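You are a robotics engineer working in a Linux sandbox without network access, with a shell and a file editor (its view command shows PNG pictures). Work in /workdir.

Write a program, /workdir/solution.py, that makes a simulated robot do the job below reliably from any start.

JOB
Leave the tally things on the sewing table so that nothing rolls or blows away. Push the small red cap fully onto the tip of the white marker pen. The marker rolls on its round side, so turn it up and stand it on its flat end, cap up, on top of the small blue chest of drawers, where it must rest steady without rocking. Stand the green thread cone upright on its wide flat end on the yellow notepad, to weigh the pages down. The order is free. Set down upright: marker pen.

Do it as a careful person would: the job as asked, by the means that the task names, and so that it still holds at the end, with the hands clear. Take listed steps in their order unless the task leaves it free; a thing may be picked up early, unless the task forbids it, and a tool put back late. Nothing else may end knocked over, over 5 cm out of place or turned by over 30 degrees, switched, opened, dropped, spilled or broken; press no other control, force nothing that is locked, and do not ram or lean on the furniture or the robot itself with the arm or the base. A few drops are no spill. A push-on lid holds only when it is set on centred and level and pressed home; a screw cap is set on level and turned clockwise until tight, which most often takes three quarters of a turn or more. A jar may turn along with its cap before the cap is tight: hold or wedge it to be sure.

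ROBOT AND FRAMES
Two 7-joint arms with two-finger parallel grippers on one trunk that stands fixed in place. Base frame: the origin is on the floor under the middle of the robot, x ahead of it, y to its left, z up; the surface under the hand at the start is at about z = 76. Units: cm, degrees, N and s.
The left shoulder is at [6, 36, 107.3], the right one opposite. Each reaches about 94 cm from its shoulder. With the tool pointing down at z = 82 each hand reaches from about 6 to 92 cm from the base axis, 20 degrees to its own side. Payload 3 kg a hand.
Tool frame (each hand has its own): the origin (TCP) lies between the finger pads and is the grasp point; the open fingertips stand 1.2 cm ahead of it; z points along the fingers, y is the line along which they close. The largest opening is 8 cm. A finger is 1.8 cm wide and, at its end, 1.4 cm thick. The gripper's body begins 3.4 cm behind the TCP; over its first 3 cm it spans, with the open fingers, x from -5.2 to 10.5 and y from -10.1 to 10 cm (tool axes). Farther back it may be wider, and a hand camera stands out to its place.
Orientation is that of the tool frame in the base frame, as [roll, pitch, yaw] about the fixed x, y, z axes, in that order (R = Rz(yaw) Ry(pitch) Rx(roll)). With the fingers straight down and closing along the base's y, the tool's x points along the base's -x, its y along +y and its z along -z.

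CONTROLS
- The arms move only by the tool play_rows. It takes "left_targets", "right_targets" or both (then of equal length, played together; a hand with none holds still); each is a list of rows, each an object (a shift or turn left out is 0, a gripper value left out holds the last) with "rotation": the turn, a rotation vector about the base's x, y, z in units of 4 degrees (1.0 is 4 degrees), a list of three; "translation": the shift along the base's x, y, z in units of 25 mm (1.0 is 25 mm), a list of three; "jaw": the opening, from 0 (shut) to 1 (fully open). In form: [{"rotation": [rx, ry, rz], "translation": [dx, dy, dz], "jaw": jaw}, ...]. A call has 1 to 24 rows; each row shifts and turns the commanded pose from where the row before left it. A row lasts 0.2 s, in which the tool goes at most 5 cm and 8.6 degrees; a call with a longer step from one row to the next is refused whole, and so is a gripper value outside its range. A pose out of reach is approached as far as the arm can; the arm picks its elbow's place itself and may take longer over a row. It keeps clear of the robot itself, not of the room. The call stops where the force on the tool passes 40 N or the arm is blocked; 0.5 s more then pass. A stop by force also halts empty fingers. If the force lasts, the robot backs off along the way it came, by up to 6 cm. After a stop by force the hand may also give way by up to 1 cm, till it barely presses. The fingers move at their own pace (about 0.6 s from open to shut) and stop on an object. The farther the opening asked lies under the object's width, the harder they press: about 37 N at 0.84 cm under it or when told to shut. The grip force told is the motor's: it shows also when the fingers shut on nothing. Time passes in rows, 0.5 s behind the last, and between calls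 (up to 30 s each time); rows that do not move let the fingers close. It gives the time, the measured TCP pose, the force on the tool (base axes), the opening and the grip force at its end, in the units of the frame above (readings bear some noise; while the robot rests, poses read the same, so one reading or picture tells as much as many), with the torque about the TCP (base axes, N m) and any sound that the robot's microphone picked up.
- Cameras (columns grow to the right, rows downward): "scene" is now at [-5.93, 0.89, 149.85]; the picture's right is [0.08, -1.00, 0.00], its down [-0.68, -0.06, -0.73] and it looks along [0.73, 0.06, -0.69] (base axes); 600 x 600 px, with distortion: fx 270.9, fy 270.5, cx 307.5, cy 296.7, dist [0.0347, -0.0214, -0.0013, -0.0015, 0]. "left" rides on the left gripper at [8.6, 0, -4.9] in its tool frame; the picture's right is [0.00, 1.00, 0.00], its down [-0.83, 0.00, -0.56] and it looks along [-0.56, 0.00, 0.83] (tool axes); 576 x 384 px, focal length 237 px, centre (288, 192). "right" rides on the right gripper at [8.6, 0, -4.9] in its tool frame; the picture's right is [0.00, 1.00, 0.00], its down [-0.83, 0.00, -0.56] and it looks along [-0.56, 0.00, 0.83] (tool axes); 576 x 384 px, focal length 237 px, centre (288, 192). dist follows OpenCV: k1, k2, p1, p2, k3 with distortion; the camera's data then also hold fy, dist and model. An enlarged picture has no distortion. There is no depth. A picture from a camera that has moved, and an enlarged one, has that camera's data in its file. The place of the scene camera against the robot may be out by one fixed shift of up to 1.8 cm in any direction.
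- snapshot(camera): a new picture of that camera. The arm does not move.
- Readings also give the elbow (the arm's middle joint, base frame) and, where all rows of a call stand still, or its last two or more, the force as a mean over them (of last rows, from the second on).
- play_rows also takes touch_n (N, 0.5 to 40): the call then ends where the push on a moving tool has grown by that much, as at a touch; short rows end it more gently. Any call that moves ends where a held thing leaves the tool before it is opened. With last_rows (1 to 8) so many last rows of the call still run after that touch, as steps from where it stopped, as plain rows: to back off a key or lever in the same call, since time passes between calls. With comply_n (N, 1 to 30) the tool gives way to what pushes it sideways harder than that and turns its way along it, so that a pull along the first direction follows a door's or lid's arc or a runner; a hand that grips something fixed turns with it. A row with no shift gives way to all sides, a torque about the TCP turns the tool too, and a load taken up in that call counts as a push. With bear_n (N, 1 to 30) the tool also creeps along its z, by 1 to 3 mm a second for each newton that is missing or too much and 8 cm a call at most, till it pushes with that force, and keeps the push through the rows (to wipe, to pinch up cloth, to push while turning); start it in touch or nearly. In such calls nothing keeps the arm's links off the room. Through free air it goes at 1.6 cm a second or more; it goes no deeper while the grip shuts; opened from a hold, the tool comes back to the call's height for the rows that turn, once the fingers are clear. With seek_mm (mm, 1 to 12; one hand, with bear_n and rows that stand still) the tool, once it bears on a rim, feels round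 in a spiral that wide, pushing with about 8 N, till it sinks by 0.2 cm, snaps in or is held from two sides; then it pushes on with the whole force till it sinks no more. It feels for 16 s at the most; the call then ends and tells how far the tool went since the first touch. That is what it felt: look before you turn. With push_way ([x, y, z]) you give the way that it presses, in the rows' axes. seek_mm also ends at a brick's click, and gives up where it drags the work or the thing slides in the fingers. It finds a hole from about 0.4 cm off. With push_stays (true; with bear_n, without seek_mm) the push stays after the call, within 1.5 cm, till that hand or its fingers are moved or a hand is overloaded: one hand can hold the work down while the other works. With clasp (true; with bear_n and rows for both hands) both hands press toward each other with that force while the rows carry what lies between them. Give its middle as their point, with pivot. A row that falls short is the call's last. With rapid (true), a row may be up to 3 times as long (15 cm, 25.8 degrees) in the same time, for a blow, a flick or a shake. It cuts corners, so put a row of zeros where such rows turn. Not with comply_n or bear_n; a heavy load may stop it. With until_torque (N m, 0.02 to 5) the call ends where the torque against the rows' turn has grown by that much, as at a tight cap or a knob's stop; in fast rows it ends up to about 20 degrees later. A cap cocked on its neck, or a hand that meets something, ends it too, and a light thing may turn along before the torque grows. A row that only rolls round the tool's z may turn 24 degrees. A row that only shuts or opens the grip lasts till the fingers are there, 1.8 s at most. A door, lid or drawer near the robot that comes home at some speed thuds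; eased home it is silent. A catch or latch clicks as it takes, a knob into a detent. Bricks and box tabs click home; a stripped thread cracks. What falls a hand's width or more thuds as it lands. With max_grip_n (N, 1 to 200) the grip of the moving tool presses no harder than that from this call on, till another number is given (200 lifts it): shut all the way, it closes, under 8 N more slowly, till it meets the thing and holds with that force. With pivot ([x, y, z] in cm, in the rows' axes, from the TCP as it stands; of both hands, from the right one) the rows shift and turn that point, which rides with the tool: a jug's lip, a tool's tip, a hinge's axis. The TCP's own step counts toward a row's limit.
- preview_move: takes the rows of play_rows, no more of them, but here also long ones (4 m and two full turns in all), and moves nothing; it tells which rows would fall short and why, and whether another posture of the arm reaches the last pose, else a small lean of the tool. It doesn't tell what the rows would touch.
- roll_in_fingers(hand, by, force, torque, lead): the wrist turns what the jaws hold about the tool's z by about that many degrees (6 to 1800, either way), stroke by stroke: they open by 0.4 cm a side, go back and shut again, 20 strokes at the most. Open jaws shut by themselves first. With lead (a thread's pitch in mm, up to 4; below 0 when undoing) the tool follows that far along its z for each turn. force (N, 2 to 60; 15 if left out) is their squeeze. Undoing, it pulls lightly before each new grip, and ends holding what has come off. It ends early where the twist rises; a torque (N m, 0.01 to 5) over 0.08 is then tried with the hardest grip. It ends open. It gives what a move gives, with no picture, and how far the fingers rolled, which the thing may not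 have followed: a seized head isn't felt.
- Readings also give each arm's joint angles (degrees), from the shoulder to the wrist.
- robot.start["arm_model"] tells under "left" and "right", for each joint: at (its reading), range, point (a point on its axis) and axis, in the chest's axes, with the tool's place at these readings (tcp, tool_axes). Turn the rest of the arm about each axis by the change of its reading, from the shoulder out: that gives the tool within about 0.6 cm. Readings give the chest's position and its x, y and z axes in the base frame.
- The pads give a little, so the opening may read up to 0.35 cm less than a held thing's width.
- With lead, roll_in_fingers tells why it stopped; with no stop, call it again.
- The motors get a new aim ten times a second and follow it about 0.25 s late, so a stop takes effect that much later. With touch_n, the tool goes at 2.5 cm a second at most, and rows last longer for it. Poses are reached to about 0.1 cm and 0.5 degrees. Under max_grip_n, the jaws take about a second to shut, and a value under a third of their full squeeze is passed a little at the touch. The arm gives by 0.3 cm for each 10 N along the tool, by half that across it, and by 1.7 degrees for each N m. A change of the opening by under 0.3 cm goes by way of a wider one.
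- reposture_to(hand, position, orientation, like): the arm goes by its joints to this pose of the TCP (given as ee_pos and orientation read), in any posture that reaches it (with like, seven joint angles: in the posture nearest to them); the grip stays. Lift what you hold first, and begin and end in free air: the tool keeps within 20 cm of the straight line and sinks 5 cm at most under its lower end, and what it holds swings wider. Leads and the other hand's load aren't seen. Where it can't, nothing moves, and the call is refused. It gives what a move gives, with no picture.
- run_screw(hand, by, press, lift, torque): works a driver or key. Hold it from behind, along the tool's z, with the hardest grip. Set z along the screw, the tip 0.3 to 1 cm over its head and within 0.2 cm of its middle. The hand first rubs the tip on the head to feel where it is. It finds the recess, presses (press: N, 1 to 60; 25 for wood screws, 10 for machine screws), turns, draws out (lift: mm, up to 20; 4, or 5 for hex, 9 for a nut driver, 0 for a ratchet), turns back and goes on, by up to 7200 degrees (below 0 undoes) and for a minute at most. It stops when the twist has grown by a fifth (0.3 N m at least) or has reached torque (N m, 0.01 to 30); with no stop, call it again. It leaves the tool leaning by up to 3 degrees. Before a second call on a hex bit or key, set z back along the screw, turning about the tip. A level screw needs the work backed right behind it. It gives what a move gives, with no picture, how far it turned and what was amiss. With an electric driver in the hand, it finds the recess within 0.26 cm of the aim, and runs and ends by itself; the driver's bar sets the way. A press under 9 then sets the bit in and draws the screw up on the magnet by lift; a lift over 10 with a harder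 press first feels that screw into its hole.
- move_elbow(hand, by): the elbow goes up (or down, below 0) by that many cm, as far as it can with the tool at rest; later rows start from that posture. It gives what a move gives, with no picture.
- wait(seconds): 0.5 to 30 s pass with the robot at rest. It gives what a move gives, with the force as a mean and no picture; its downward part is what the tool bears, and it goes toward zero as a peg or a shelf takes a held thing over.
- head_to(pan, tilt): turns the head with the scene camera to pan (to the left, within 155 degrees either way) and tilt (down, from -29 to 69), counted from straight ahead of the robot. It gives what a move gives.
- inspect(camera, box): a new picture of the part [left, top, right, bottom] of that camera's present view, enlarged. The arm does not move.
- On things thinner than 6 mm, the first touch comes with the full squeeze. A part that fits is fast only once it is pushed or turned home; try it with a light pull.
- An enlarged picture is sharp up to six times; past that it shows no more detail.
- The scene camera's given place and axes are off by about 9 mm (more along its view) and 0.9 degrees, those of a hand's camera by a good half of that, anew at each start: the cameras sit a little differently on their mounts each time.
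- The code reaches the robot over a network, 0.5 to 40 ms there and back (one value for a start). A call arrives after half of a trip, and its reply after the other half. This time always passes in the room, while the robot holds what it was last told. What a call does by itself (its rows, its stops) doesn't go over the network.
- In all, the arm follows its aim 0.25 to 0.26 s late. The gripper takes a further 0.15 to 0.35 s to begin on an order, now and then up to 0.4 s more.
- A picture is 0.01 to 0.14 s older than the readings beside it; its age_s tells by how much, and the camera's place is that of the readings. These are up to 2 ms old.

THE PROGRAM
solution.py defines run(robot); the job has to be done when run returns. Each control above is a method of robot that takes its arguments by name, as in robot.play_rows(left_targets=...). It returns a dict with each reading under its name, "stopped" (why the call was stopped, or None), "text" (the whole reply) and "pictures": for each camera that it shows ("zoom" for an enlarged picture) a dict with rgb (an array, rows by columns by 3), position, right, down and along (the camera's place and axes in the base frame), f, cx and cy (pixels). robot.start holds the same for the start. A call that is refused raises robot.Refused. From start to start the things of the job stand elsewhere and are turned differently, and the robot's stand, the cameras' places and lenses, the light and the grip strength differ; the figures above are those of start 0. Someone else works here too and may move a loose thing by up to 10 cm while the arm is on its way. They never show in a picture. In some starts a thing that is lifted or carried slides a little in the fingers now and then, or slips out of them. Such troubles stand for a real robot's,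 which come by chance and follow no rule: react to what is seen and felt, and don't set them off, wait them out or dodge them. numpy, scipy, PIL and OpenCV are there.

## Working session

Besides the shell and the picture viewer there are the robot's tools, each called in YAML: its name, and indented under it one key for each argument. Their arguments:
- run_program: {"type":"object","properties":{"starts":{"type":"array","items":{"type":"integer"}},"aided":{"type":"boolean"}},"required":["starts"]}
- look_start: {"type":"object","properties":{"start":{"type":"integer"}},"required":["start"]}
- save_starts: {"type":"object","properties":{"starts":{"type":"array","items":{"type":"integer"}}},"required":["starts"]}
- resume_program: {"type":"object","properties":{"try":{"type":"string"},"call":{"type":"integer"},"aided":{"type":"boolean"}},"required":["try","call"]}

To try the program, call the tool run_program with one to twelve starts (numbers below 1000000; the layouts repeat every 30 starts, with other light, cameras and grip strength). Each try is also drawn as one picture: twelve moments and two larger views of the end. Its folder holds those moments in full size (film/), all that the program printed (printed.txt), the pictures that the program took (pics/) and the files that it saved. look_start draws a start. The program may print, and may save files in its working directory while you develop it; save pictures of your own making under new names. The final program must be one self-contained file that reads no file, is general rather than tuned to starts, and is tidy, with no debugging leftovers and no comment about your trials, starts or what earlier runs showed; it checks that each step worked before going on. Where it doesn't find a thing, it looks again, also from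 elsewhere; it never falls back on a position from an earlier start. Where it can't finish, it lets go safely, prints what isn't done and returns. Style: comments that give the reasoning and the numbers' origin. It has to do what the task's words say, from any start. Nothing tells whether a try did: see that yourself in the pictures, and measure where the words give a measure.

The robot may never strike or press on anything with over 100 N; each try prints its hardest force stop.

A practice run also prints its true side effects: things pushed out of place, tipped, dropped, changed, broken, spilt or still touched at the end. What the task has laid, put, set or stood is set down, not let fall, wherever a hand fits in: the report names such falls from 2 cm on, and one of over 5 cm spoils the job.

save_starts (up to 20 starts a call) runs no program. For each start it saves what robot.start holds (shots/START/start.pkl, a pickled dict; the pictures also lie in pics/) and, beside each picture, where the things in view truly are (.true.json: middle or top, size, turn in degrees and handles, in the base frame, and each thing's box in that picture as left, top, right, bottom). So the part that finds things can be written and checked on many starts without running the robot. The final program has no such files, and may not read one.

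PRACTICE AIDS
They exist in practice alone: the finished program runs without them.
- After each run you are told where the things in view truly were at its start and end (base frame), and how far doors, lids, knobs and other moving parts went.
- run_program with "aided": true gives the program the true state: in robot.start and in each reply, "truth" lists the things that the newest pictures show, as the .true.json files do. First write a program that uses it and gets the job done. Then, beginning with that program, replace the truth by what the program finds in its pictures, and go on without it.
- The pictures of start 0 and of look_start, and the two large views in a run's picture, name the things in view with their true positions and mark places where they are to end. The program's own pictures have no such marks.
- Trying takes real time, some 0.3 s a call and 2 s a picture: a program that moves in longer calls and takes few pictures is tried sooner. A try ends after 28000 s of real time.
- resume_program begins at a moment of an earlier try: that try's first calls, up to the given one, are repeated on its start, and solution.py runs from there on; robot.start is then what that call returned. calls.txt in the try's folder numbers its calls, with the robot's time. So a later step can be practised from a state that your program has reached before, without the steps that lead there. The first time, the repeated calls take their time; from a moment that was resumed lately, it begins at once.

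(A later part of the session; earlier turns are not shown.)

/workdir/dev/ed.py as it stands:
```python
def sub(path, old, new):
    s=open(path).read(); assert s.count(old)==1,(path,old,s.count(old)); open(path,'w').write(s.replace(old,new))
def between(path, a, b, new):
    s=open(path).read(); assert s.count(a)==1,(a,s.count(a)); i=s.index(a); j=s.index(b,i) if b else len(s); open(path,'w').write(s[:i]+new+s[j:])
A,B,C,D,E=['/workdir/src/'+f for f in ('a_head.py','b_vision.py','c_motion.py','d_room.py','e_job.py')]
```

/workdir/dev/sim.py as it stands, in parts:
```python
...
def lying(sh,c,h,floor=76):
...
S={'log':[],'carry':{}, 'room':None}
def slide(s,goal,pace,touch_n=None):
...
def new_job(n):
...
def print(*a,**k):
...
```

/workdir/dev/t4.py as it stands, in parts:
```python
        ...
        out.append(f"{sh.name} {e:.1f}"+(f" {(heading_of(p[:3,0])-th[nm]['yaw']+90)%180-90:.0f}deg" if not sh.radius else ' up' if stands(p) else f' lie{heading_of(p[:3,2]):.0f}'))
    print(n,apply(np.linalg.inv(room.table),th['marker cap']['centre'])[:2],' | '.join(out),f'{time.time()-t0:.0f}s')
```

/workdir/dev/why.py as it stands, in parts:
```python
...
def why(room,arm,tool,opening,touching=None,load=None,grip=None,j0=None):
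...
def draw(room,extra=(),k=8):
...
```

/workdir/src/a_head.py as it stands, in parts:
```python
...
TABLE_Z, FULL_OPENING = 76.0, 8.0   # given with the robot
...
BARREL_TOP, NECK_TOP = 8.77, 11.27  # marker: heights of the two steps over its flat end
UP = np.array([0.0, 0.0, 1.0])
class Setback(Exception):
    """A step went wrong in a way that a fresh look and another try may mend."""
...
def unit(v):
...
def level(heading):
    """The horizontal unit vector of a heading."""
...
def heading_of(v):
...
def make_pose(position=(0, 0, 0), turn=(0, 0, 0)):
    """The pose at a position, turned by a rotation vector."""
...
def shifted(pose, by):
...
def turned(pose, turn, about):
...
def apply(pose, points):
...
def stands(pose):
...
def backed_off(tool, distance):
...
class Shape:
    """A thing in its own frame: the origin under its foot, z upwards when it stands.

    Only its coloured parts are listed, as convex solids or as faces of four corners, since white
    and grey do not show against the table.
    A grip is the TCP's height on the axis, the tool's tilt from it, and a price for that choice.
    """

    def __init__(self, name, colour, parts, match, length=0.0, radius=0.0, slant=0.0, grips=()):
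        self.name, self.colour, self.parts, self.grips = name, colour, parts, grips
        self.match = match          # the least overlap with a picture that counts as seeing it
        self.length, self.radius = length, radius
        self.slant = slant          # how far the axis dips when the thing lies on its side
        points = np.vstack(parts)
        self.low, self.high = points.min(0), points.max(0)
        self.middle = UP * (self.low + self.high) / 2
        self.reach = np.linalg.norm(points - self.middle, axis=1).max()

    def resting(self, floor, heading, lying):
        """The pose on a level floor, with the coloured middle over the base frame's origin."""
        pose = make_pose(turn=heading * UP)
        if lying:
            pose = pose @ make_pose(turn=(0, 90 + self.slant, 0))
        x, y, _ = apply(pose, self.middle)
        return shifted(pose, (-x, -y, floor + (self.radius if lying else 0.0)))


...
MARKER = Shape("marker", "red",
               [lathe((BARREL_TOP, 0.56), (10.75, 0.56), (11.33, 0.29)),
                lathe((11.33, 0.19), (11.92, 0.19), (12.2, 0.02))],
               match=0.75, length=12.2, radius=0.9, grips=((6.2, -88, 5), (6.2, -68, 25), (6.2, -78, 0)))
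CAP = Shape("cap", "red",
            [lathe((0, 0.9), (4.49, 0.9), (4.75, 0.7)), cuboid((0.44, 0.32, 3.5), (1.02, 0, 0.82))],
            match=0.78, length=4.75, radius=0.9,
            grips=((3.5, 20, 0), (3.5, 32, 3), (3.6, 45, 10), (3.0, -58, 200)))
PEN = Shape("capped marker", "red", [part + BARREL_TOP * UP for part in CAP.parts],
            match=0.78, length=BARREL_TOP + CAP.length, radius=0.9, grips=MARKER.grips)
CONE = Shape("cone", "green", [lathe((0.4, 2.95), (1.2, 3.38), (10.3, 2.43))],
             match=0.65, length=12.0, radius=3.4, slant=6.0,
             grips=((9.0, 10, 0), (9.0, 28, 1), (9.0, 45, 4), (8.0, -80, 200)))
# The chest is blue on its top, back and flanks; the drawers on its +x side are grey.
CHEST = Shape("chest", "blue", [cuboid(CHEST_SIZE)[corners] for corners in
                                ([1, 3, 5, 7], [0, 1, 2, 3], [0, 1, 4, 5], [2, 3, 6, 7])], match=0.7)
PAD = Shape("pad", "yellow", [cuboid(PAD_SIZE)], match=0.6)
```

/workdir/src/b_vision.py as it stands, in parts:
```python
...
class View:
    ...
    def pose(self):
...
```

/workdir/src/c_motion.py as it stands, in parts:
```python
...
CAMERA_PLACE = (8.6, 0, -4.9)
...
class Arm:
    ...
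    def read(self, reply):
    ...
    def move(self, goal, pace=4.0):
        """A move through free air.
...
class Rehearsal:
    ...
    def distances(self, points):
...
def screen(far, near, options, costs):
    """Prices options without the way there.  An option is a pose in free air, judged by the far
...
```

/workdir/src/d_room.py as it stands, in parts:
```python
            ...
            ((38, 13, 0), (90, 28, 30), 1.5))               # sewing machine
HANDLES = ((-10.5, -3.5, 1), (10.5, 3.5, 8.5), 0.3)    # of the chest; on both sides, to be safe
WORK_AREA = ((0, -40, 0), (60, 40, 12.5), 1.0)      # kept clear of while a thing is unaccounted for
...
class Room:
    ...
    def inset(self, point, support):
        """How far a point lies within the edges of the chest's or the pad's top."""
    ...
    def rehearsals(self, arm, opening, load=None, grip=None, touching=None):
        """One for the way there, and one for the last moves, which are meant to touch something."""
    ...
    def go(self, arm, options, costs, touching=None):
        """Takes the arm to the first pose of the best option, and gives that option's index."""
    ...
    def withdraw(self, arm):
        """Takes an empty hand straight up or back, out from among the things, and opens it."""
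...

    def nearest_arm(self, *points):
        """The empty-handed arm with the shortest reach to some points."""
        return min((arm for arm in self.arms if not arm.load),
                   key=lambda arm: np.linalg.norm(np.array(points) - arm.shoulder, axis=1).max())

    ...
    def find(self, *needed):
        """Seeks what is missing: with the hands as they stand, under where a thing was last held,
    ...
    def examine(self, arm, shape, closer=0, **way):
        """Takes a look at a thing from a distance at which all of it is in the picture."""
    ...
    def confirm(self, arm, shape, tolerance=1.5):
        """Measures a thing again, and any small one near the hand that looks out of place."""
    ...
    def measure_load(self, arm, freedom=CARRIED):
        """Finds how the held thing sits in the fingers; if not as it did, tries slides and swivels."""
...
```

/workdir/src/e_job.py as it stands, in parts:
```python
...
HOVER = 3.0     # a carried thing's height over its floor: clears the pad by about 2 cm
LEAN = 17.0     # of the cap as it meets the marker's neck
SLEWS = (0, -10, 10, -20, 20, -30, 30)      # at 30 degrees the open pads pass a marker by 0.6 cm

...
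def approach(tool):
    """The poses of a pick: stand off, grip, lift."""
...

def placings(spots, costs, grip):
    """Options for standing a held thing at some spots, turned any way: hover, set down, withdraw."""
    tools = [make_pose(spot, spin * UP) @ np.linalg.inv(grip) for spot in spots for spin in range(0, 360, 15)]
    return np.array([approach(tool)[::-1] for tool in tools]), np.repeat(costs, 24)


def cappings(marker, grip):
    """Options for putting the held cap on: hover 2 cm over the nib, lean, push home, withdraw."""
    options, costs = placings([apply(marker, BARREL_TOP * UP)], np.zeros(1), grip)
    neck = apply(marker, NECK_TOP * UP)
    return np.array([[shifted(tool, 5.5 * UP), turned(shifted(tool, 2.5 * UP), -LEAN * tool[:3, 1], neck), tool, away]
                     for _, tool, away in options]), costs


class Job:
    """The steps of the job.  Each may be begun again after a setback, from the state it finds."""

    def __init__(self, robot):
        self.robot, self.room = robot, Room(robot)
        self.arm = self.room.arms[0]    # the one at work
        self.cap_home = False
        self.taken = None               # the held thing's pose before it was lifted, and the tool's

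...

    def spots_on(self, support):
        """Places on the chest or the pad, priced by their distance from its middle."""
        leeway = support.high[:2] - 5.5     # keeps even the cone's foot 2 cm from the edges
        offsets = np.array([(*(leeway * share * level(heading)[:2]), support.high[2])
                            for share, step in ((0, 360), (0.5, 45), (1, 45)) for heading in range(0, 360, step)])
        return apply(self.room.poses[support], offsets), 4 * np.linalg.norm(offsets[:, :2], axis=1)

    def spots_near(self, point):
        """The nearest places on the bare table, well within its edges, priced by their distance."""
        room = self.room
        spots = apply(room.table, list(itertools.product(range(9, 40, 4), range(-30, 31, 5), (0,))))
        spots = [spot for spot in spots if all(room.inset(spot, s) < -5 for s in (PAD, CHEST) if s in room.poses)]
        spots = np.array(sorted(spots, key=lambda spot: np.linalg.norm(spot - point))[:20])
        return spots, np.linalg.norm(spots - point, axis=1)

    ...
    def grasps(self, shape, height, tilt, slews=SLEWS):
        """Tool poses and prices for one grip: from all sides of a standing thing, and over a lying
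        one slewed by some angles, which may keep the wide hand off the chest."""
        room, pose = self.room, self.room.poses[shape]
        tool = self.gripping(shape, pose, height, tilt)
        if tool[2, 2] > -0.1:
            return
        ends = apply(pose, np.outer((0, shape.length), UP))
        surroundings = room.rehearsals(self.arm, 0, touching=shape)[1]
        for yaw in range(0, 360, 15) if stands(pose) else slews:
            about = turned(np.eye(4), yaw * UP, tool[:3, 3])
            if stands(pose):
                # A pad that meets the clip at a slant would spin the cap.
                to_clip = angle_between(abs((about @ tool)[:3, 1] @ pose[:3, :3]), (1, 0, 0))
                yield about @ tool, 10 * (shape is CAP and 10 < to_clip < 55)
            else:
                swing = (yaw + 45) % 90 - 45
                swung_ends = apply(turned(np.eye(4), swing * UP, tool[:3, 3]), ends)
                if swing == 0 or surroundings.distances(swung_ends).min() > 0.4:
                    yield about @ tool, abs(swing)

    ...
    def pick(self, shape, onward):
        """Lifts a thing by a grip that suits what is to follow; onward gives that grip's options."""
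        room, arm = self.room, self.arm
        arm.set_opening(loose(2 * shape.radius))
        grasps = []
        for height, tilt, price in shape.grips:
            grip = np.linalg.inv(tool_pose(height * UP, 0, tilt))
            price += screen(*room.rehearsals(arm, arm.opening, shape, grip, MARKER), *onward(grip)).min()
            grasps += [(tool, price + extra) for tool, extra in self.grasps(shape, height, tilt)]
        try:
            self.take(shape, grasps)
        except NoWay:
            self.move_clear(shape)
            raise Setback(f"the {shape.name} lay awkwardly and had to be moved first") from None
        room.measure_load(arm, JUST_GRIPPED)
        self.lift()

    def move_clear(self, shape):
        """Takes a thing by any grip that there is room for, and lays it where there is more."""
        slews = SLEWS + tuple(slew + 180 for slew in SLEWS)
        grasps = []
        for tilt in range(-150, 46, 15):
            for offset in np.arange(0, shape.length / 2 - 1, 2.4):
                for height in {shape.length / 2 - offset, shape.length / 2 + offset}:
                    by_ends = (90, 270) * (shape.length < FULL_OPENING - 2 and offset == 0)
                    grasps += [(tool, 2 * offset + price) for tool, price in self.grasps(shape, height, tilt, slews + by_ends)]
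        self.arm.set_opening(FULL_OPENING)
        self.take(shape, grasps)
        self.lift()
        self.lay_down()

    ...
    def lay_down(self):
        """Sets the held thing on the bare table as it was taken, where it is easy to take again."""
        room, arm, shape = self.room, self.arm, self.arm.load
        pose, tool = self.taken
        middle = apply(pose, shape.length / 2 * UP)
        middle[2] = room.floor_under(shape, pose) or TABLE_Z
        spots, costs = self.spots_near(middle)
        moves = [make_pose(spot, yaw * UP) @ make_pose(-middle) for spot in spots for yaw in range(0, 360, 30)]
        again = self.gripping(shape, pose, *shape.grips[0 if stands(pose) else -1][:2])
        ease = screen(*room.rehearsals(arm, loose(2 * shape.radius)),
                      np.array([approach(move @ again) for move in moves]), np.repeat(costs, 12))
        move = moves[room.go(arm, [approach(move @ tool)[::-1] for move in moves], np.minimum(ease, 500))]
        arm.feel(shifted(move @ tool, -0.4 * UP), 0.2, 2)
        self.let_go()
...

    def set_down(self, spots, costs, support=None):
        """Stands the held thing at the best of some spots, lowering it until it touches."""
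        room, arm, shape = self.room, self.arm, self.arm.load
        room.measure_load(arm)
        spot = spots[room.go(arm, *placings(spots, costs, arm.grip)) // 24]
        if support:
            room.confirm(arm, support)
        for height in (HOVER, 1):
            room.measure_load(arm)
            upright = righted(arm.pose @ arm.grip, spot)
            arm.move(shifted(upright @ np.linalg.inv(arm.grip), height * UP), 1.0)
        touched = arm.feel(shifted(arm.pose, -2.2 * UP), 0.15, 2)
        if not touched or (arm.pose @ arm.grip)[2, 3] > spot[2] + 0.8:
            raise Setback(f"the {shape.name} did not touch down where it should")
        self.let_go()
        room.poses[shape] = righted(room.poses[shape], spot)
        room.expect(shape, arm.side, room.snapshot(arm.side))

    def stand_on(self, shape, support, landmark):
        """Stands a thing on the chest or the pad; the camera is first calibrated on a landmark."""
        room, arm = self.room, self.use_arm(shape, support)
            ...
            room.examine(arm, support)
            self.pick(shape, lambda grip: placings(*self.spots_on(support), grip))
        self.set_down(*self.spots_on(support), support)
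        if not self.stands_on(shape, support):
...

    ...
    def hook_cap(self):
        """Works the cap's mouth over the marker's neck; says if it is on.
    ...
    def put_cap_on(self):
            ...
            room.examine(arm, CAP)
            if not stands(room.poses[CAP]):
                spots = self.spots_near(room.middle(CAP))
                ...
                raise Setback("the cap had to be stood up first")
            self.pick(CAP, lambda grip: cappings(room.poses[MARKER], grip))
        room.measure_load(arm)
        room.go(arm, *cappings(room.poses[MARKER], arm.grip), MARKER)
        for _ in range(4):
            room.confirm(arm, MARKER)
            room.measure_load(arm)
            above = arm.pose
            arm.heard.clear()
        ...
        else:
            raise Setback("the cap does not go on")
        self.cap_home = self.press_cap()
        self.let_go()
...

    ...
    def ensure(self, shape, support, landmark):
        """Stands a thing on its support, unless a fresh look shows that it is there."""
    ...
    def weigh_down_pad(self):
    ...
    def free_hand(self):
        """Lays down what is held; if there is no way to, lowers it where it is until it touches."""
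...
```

```bash
cd /workdir && python3 - <<'X'
exec(open('dev/ed.py').read())
between(A,'''    A grip is the TCP's''','''        self.match = match''','''    A grip is the TCP's height on the axis, the tool's tilt from it, and a price for that choice.
    """

    def __init__(self, name, colour, parts, match, length=0.0, radius=0.0, slant=0.0, top_grips=(), side_grips=()):
        self.name, self.colour, self.parts = name, colour, parts
        self.top_grips, self.side_grips = top_grips, side_grips
''')
sub(A,'''    def resting(self''','''    def grips(self, pose):
        return stands(pose) and self.top_grips or self.side_grips

    def resting(self''')
sub(A,"grips=((6.2, -88, 5), (6.2, -68, 25), (6.2, -78, 0)))","side_grips=((6.2, -78, 0), (6.2, -88, 5), (6.2, -68, 25)))")
sub(A,"grips=((3.5, 20, 0), (3.5, 32, 3), (3.6, 45, 10), (3.0, -58, 200)))","top_grips=((3.5, 20, 0), (3.5, 32, 3), (3.6, 45, 10), (3.5, 5, 10)), side_grips=((3.0, -58, 0),))")
sub(A,"grips=MARKER.grips","side_grips=MARKER.side_grips")
sub(A,"grips=((9.0, 10, 0), (9.0, 28, 1), (9.0, 45, 4), (8.0, -80, 200)))","top_grips=((9.0, 10, 0), (9.0, 28, 3), (9.0, 45, 10)), side_grips=((8.0, -80, 0),))")
sub(E,"in shape.grips:","in shape.grips(room.poses[shape]):")
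sub(E,"*shape.grips[0 if stands(pose) else -1][:2])","*shape.grips(pose)[0][:2])")
X
cat > /tmp/w.py <<'E'
exec(open('dev/why.py').read().split("if __name__=='__main__':\n  ims")[0])
job=new_job(14); room=job.room
job.weigh_down_pad(); job.ensure(MARKER,CHEST,CAP); arm=job.arm
room.examine(arm,CAP)
for t in (-40,-30,-15,5,20):
    g=list(job.grasps(CAP,3.5,t))
    pr=screen(*room.rehearsals(arm,4.4,touching=CAP),np.array([approach(x) for x,_ in g]),np.zeros(len(g)))
    print(t,'pick',np.round(pr))
    if t in(5,20):
        for k in range(0,24,3): print('    ',round(heading_of(-g[k][0][:3,0])),why(room,arm,g[k][0],4.4,CAP))
E
python3 /tmp/w.py 2>&1 | sed -E 's/ +/ /g'; python3 dev/sim.py 14
```

```text
-40 pick [inf inf inf inf inf inf inf inf inf inf inf inf inf 29. 33. inf inf inf inf inf inf inf inf inf]
-30 pick [inf inf inf inf inf inf inf inf inf inf inf inf inf 36. inf inf inf inf inf inf inf inf inf inf]
-15 pick [inf inf inf inf inf inf inf inf inf inf inf inf inf 55. inf inf inf inf inf inf inf inf inf inf]
5 pick [inf inf inf inf inf inf inf inf inf inf inf inf inf inf inf inf inf inf inf inf inf inf inf inf]
 -45 ok=True j=[ -33. 4. -10. 170. 49. 8. -137.] chest -2.2 (0.0, 8.0, -6.0)
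 0 ok=True j=[ -50. 6. 11. 169. 66. 2. -105.] chest -0.3 (-3.2, 0.0, -6.8)
 45 ok=False j=[-75. 6. 30. 174. 28. -7. -28.] chest -2.2 (-3.2, 0.0, -6.8); handles -0.6 (0.0, -8.0, -6.0)
 90 ok=False j=[-26. 6. -14. 174. 33. -4. 18.] chest -2.7 (0.0, -8.0, -6.0); handles -1.5 (0.0, -8.0, -6.0)
 135 ok=False j=[-164. -8. 130. 174. 25. 2. 70.] chest -2.7 (0.0, -8.0, -6.0); handles -1.0 (0.0, -8.0, -6.0)
 180 ok=True j=[-164. -8. 123. 172. 25. 8. 114.] chest -2.7 (8.7, 0.0, -6.6); handles -1.9 (8.7, 0.0, -6.6)
 -135 ok=False j=[-134. -39. 105. 164. 78. 40. 119.] chest -2.7 (8.7, 0.0, -6.6); handles -0.2 (0.0, 8.0, -6.0)
 -90 ok=True j=[ -33. 4. -14. 171. 26. 10. -163.] chest -2.7 (0.0, 8.0, -6.0); handles -1.6 (0.0, 8.0, -6.0)
20 pick [inf inf inf inf inf inf inf inf inf inf inf inf inf inf inf inf inf inf inf inf inf inf inf inf]
 -45 ok=True j=[ -12. 6. -39. 166. 64. 26. -158.] chest -0.7 (0.0, 8.0, -6.0)
 0 ok=False j=[ 44. -30. -104. 174. 40. -17. -104.] chest -0.5 (-3.2, 0.0, -6.8)
 45 ok=False j=[-25. 20. -34. 174. -23. -33. 11.] handles -2.0 (0.0, -8.0, -6.0); chest -1.2 (-3.2, 0.0, -6.8); body 0.2 fore5
 90 ok=False j=[-164. -20. 128. 174. 3. -24. 54.] chest -2.7 (0.0, -8.0, -6.0); marker -0.8 (0.0, -8.0, -6.0); handles -0.8 (0.0, -3.4, -2.8)
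 135 ok=True j=[-141. -22. 114. 173. 18. 4. 90.] chest -2.7 (0.0, -8.0, -6.0); handles -0.3 (4.8, 0.0, -7.5)
 180 ok=True j=[-142. -25. 110. 165. 29. 26. 119.] handles -2.7 (8.7, 0.0, -6.6); chest -2.7 (4.8, 0.0, -7.5); marker 0.4 (0.0, 0.0, -25.0)
 -135 ok=False j=[-133. -71. 103. 155. 76. 78. 119.] chest -2.7 (4.8, 0.0, -7.5); marker -2.1 fore5; handles -1.4 (0.0, 8.0, -6.0)
 -90 ok=True j=[ -32. 6. -21. 163. 28. 31. -170.] chest -2.7 (0.0, 4.0, -6.0); handles -1.2 (0.0, 8.0, -6.0)Traceback (most recent call last):
  File "<string>", line 1114, in pick
  File "/workdir/dev/sim.py", line 55, in take
    S['target']=shape; _take(s,shape,*a); S['log'].append(f"{shape.name[:4]}@{180-angle_between(s.arm.grip[:3,2],UP):.0f}")
                       ~~~~~^^^^^^^^^^^^
  File "<string>", line 1079, in take
  File "<string>", line 788, in go
NoWay: the left arm finds no free way

During handling of the above exception, another exception occurred:

Traceback (most recent call last):
  File "/workdir/dev/sim.py", line 77, in <module>
    t=time.time(); job=new_job(n); ok=[job.persist(s) for s in (job.weigh_down_pad,job.cap_and_stand_marker)]
                                       ~~~~~~~~~~~^^^
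  File "<string>", line 1304, in persist
  File "<string>", line 1286, in cap_and_stand_marker
  File "<string>", line 1248, in put_cap_on
  File "<string>", line 1116, in pick
  File "<string>", line 1128, in move_clear
TypeError: can't multiply sequence by non-int of type 'numpy.bool'
```

```bash
cd /workdir && python3 - <<'X'
exec(open('dev/ed.py').read())
sub(A,"top_grips=((3.5, 20, 0), (3.5, 32, 3), (3.6, 45, 10), (3.5, 5, 10)), side_grips=((3.0, -58, 0),))",
"""top_grips=((3.5, 20, 0), (3.5, 32, 3), (3.6, 45, 10), (3.5, 5, 10), (3.4, -20, 20), (3.3, -40, 25)),
            side_grips=((2.9, -80, 0), (2.9, -62, 5)))""")
sub(E,"by_ends = (90, 270) * (shape.length < FULL_OPENING - 2 and offset == 0)","by_ends = (90, 270) if shape is CAP else ()")
between(E,'def cappings(','class Job','''def cappings(marker, grip):
    """Options for putting the held cap on: stand off with the nib in view, hover, lean, push home."""
    options, costs = placings([apply(marker, BARREL_TOP * UP)], np.zeros(1), grip)
    neck = apply(marker, NECK_TOP * UP)
    return np.array([[away, shifted(home, 5 * UP), turned(shifted(home, 2.5 * UP), -LEAN * home[:3, 1], neck), home]
                     for _, home, away in options]), costs


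''')
between(E,'''            if not stands(room.poses[CAP]):''','''            self.pick(CAP, lambda grip: cappings''','')
between(E,'''        room.measure_load(arm)
        room.go(arm, *cappings''','''        self.cap_home = self.press''','''        room.measure_load(arm)
        room.go(arm, *cappings(room.poses[MARKER], arm.grip), MARKER)
        for _ in range(3):
            room.confirm(arm, MARKER)
            room.measure_load(arm)
            away, hover = arm.pose, shifted(backed_off(arm.pose, -8), 5 * UP)
            arm.move(hover)
            room.measure_load(arm)
            arm.heard.clear()
            if self.hook_cap():
                break
            arm.slide(shifted(arm.pose, (hover[2, 3] - arm.pose[2, 3]) * UP), 0.5)
            arm.move(hover)
            arm.move(away)
        else:
            raise Setback("the cap does not go on")
''')
sub(E,'''            room.confirm(arm, MARKER)
            room.measure_load(arm)
            away,''','''            room.confirm(arm, MARKER)
            away,''')
between(E,'    def spots_on(','    def spots_near','''    def placings_on(self, support, shape, grip):
        """Options for standing a held thing on the chest or the pad, the nearer its middle the better."""
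        leeway = support.high[:2] - 5.5     # keeps even the cone's foot 2 cm from the edges
        offsets = np.array([(*(leeway * share * level(heading)[:2]), support.high[2])
                            for share, step in ((0, 360), (0.5, 45), (1, 45)) for heading in range(0, 360, step)])
        options, costs = placings(apply(self.room.poses[support], offsets), grip)
        costs += np.repeat(4 * np.linalg.norm(offsets[:, :2], axis=1), len(SPINS))
        return options, costs + self.room.red_backdrop(shape, options[:, 0], options[:, 0] @ grip)

    def cappings(self, grip):
        """Options for putting the held cap on: stand off with the nib in view, hover, lean, push home."""
        marker = self.room.poses[MARKER]
        neck = apply(marker, NECK_TOP * UP)
        options, costs = placings([apply(marker, BARREL_TOP * UP)], grip)
        options = np.array([[away, shifted(home, 5 * UP), turned(shifted(home, 2.5 * UP), -LEAN * home[:3, 1], neck), home]
                            for _, home, away in options])
        return options, (costs + self.room.red_backdrop(MARKER, options[:, 0], [marker] * len(options))
                         + self.room.red_backdrop(CAP, options[:, 1], options[:, 1] @ grip))

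''')
between(E,'def placings(spots','class Job','''def placings(spots, grip):
    """Options for standing a held thing at some spots, turned any way: hover, set down, withdraw."""
    tools = [make_pose(spot, spin * UP) @ np.linalg.inv(grip) for spot in spots for spin in SPINS]
    return np.array([approach(tool)[::-1] for tool in tools]), np.zeros(len(tools))


''')
sub(E,"SLEWS = (0,","SPINS = range(0, 360, 15)\nSLEWS = (0,")
sub(E,"for yaw in range(0, 360, 15) if stands(pose) else slews","for yaw in SPINS if stands(pose) else slews")
between(E,'    def set_down(','        for height in (HOVER, 1)','''    def set_down(self, support):
        """Stands the held thing on the chest or the pad, lowering it until it touches."""
        room, arm, shape = self.room, self.arm, self.arm.load
        room.measure_load(arm)
        options, costs = self.placings_on(support, shape, arm.grip)
        spot = (options[room.go(arm, options, costs), 1] @ arm.grip)[:3, 3]
        room.confirm(arm, support)
''')
sub(E,"lambda grip: placings(*self.spots_on(support), grip))","lambda grip: self.placings_on(support, shape, grip))")
sub(E,"self.set_down(*self.spots_on(support), support)","self.set_down(support)")
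sub(E,"self.pick(CAP, lambda grip: cappings(room.poses[MARKER], grip))","self.pick(CAP, self.cappings)")
sub(E,"room.go(arm, *cappings(room.poses[MARKER], arm.grip), MARKER)","room.go(arm, *self.cappings(arm.grip), MARKER)")
sub(D,'''    def nearest_arm(''','''    def red_backdrop(self, shape, tools, poses):
        """A price for each view from a tool pose in which a red thing would be lost against the red cone."""
        lenses = np.array([apply(tool, CAMERA_PLACE) for tool in tools])
        rays = np.array([unit(apply(pose, shape.middle) - lens) for pose, lens in zip(poses, lenses)])
        to_cone = apply(self.table, RED_CONE)[:, None] - lenses
        along = np.maximum((to_cone * rays).sum(2, keepdims=True), 0)
        aside = np.linalg.norm(to_cone - along * rays, axis=2).min(0)
        return 40 * (shape.colour == "red") * (aside < 6)

    def nearest_arm(''')
sub(D,"HANDLES = ","RED_CONE = ((22, -4, 10), (22, -4, 13), (22, -4, 16))\nHANDLES = ")
X
cat > dev/drops.py <<'E'
exec(open('dev/why.py').read().split("if __name__=='__main__':\n  ims")[0])
what={'m':MARKER,'c':CAP,'k':CONE}[sys.argv[1]]; rng=np.random.default_rng(int(sys.argv[2])); res=[]
for it in range(int(sys.argv[3])):
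    n=int(rng.integers(30)); job=new_job(n); room=job.room; P=S['P']; room.find()
    sup=PAD if what is CONE else CHEST
    while True:
        a=rng.random(); c=(1-a)*apply(room.poses[what],what.length/2*UP)+a*room.poses[sup][:3,3]+rng.normal(0,6,3)
        p=lying(what,c,rng.uniform(0,360)); ends=apply(p,np.outer(np.linspace(0,what.length,5),UP))
        ins=[room.inset(e,CHEST) for e in ends]; t=apply(np.linalg.inv(room.table),ends)
        if ins[2]>1: p=shifted(p,12.2*UP)
        elif max(ins)>-what.radius: continue
        elif room.inset(ends[2],PAD)>0: p=shifted(p,.8*UP)
        if t[2,0]<1 or abs(t[2,1])>39: continue
        ends=apply(p,np.outer(np.linspace(0,what.length,5),UP))
        d=room.rehearsals(room.arms[0],0,touching=what)[1].distances(ends)
        if (d[:,1:8]<what.radius-1.5).any() or (d[:,-5]<what.radius*.6).any(): continue
        break
    room.poses[what]=p
    if what is CAP: room.poses[MARKER]=make_pose(room.poses[CHEST][:3,3]+12.2*UP)
    im=draw(room); t0=time.time(); ok=False
    for k in range(4):
        try: (job.weigh_down_pad if what is CONE else job.put_cap_on if what is CAP else lambda:job.ensure(MARKER,CHEST,CAP))(); ok=True; break
        except Setback as e:
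            S['log'].append(str(e)[-22:]); room.restlessness=3*k+3
            if isinstance(e,NoWay): job.free_hand()
            room.withdraw(job.arm)
    res.append((ok,len(S['log'])))
    if not ok or len(S['log'])>3:
        print(it,n,ok,S['log'][:6],f'{time.time()-t0:.0f}s'); cv2.putText(im,f'{it} L{n} {ok}',(10,30),0,1,(0,0,0),2); cv2.imwrite(f'/tmp/drop_{sys.argv[1]}{it:02d}.png',im)
print(sys.argv[1],'ok',sum(o for o,_ in res),'direct',sum(o and l==1 for o,l in res),'of',len(res))
E
export OMP_NUM_THREADS=1 OPENBLAS_NUM_THREADS=1; rm -f /tmp/drop_*; python3 dev/sim.py 14 22; (timeout 500 python3 dev/drops.py m 1 40 > /tmp/a.txt 2>&1 &  timeout 500 python3 dev/drops.py c 2 40 > /tmp/b.txt 2>&1; wait); cat /tmp/a.txt /tmp/b.txt | cut -c1-200
```

```text
14 [True, True] ['cone@10', 'mark@78', 'cap@40'] cone len 32 top 10 edge 5 | mark len 35 top 21 edge 9 | cap len 43 top 29 edge 6 8s
22 [True, True] ['cone@45', 'mark@78', 'cap@20'] cone len 44 top 10 edge 5 | mark len 39 top 21 edge 8 | cap len 39 top 31 edge 6 7s
3 16 False [' arm finds no free way', ' arm finds no free way', ' arm finds no free way', ' arm finds no free way'] 6s
14 9 False ['mark@120', ' had to be moved first', 'mark@120', ' had to be moved first', 'mark@120', ' had to be moved first'] 8s
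19 9 False ['mark@150', ' had to be moved first', 'mark@120', ' had to be moved first', 'mark@120', ' had to be moved first'] 10s
23 25 False ['mark@150', ' arm finds no free way', 'mark@150', ' arm finds no free way', 'mark@150', ' arm finds no free way'] 13s
30 26 False [' arm finds no free way', ' arm finds no free way', ' arm finds no free way', ' arm finds no free way'] 9s
39 20 True ['mark@90', ' had to be moved first', 'mark@120', ' had to be moved first', 'mark@78'] 10s
m ok 35 direct 25 of 40
5 26 False ['cap@90', ' arm finds no free way', 'cap@90', ' arm finds no free way', 'cap@90', ' arm finds no free way'] 4s
6 14 False [' arm finds no free way', ' arm finds no free way', ' arm finds no free way', ' arm finds no free way'] 3s
9 11 False [' arm finds no free way', ' arm finds no free way', ' arm finds no free way', ' arm finds no free way'] 2s
10 16 False [' arm finds no free way', ' arm finds no free way', ' arm finds no free way', ' arm finds no free way'] 2s
13 4 False [' arm finds no free way', ' arm finds no free way', ' arm finds no free way', ' arm finds no free way'] 2s
14 28 False [' arm finds no free way', ' arm finds no free way', ' arm finds no free way', ' arm finds no free way'] 2s
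16 17 False ['cap@120', ' had to be moved first', 'cap@80', ' arm finds no free way', 'cap@80', ' arm finds no free way'] 4s
26 25 False [' arm finds no free way', ' arm finds no free way', ' arm finds no free way', ' arm finds no free way'] 2s
29 1 False [' arm finds no free way', ' arm finds no free way', ' arm finds no free way', ' arm finds no free way'] 3s
31 20 False ['cap@105', ' had to be moved first', 'cap@80', ' arm finds no free way', 'cap@80', ' arm finds no free way'] 6s
32 26 False [' arm finds no free way', ' arm finds no free way', ' arm finds no free way', ' arm finds no free way'] 2s
34 15 False [' arm finds no free way', ' arm finds no free way', ' arm finds no free way', ' arm finds no free way'] 4s
35 1 False ['cap@80', ' arm finds no free way', 'cap@80', ' arm finds no free way', 'cap@80', ' arm finds no free way'] 5s
c ok 27 direct 12 of 40
```

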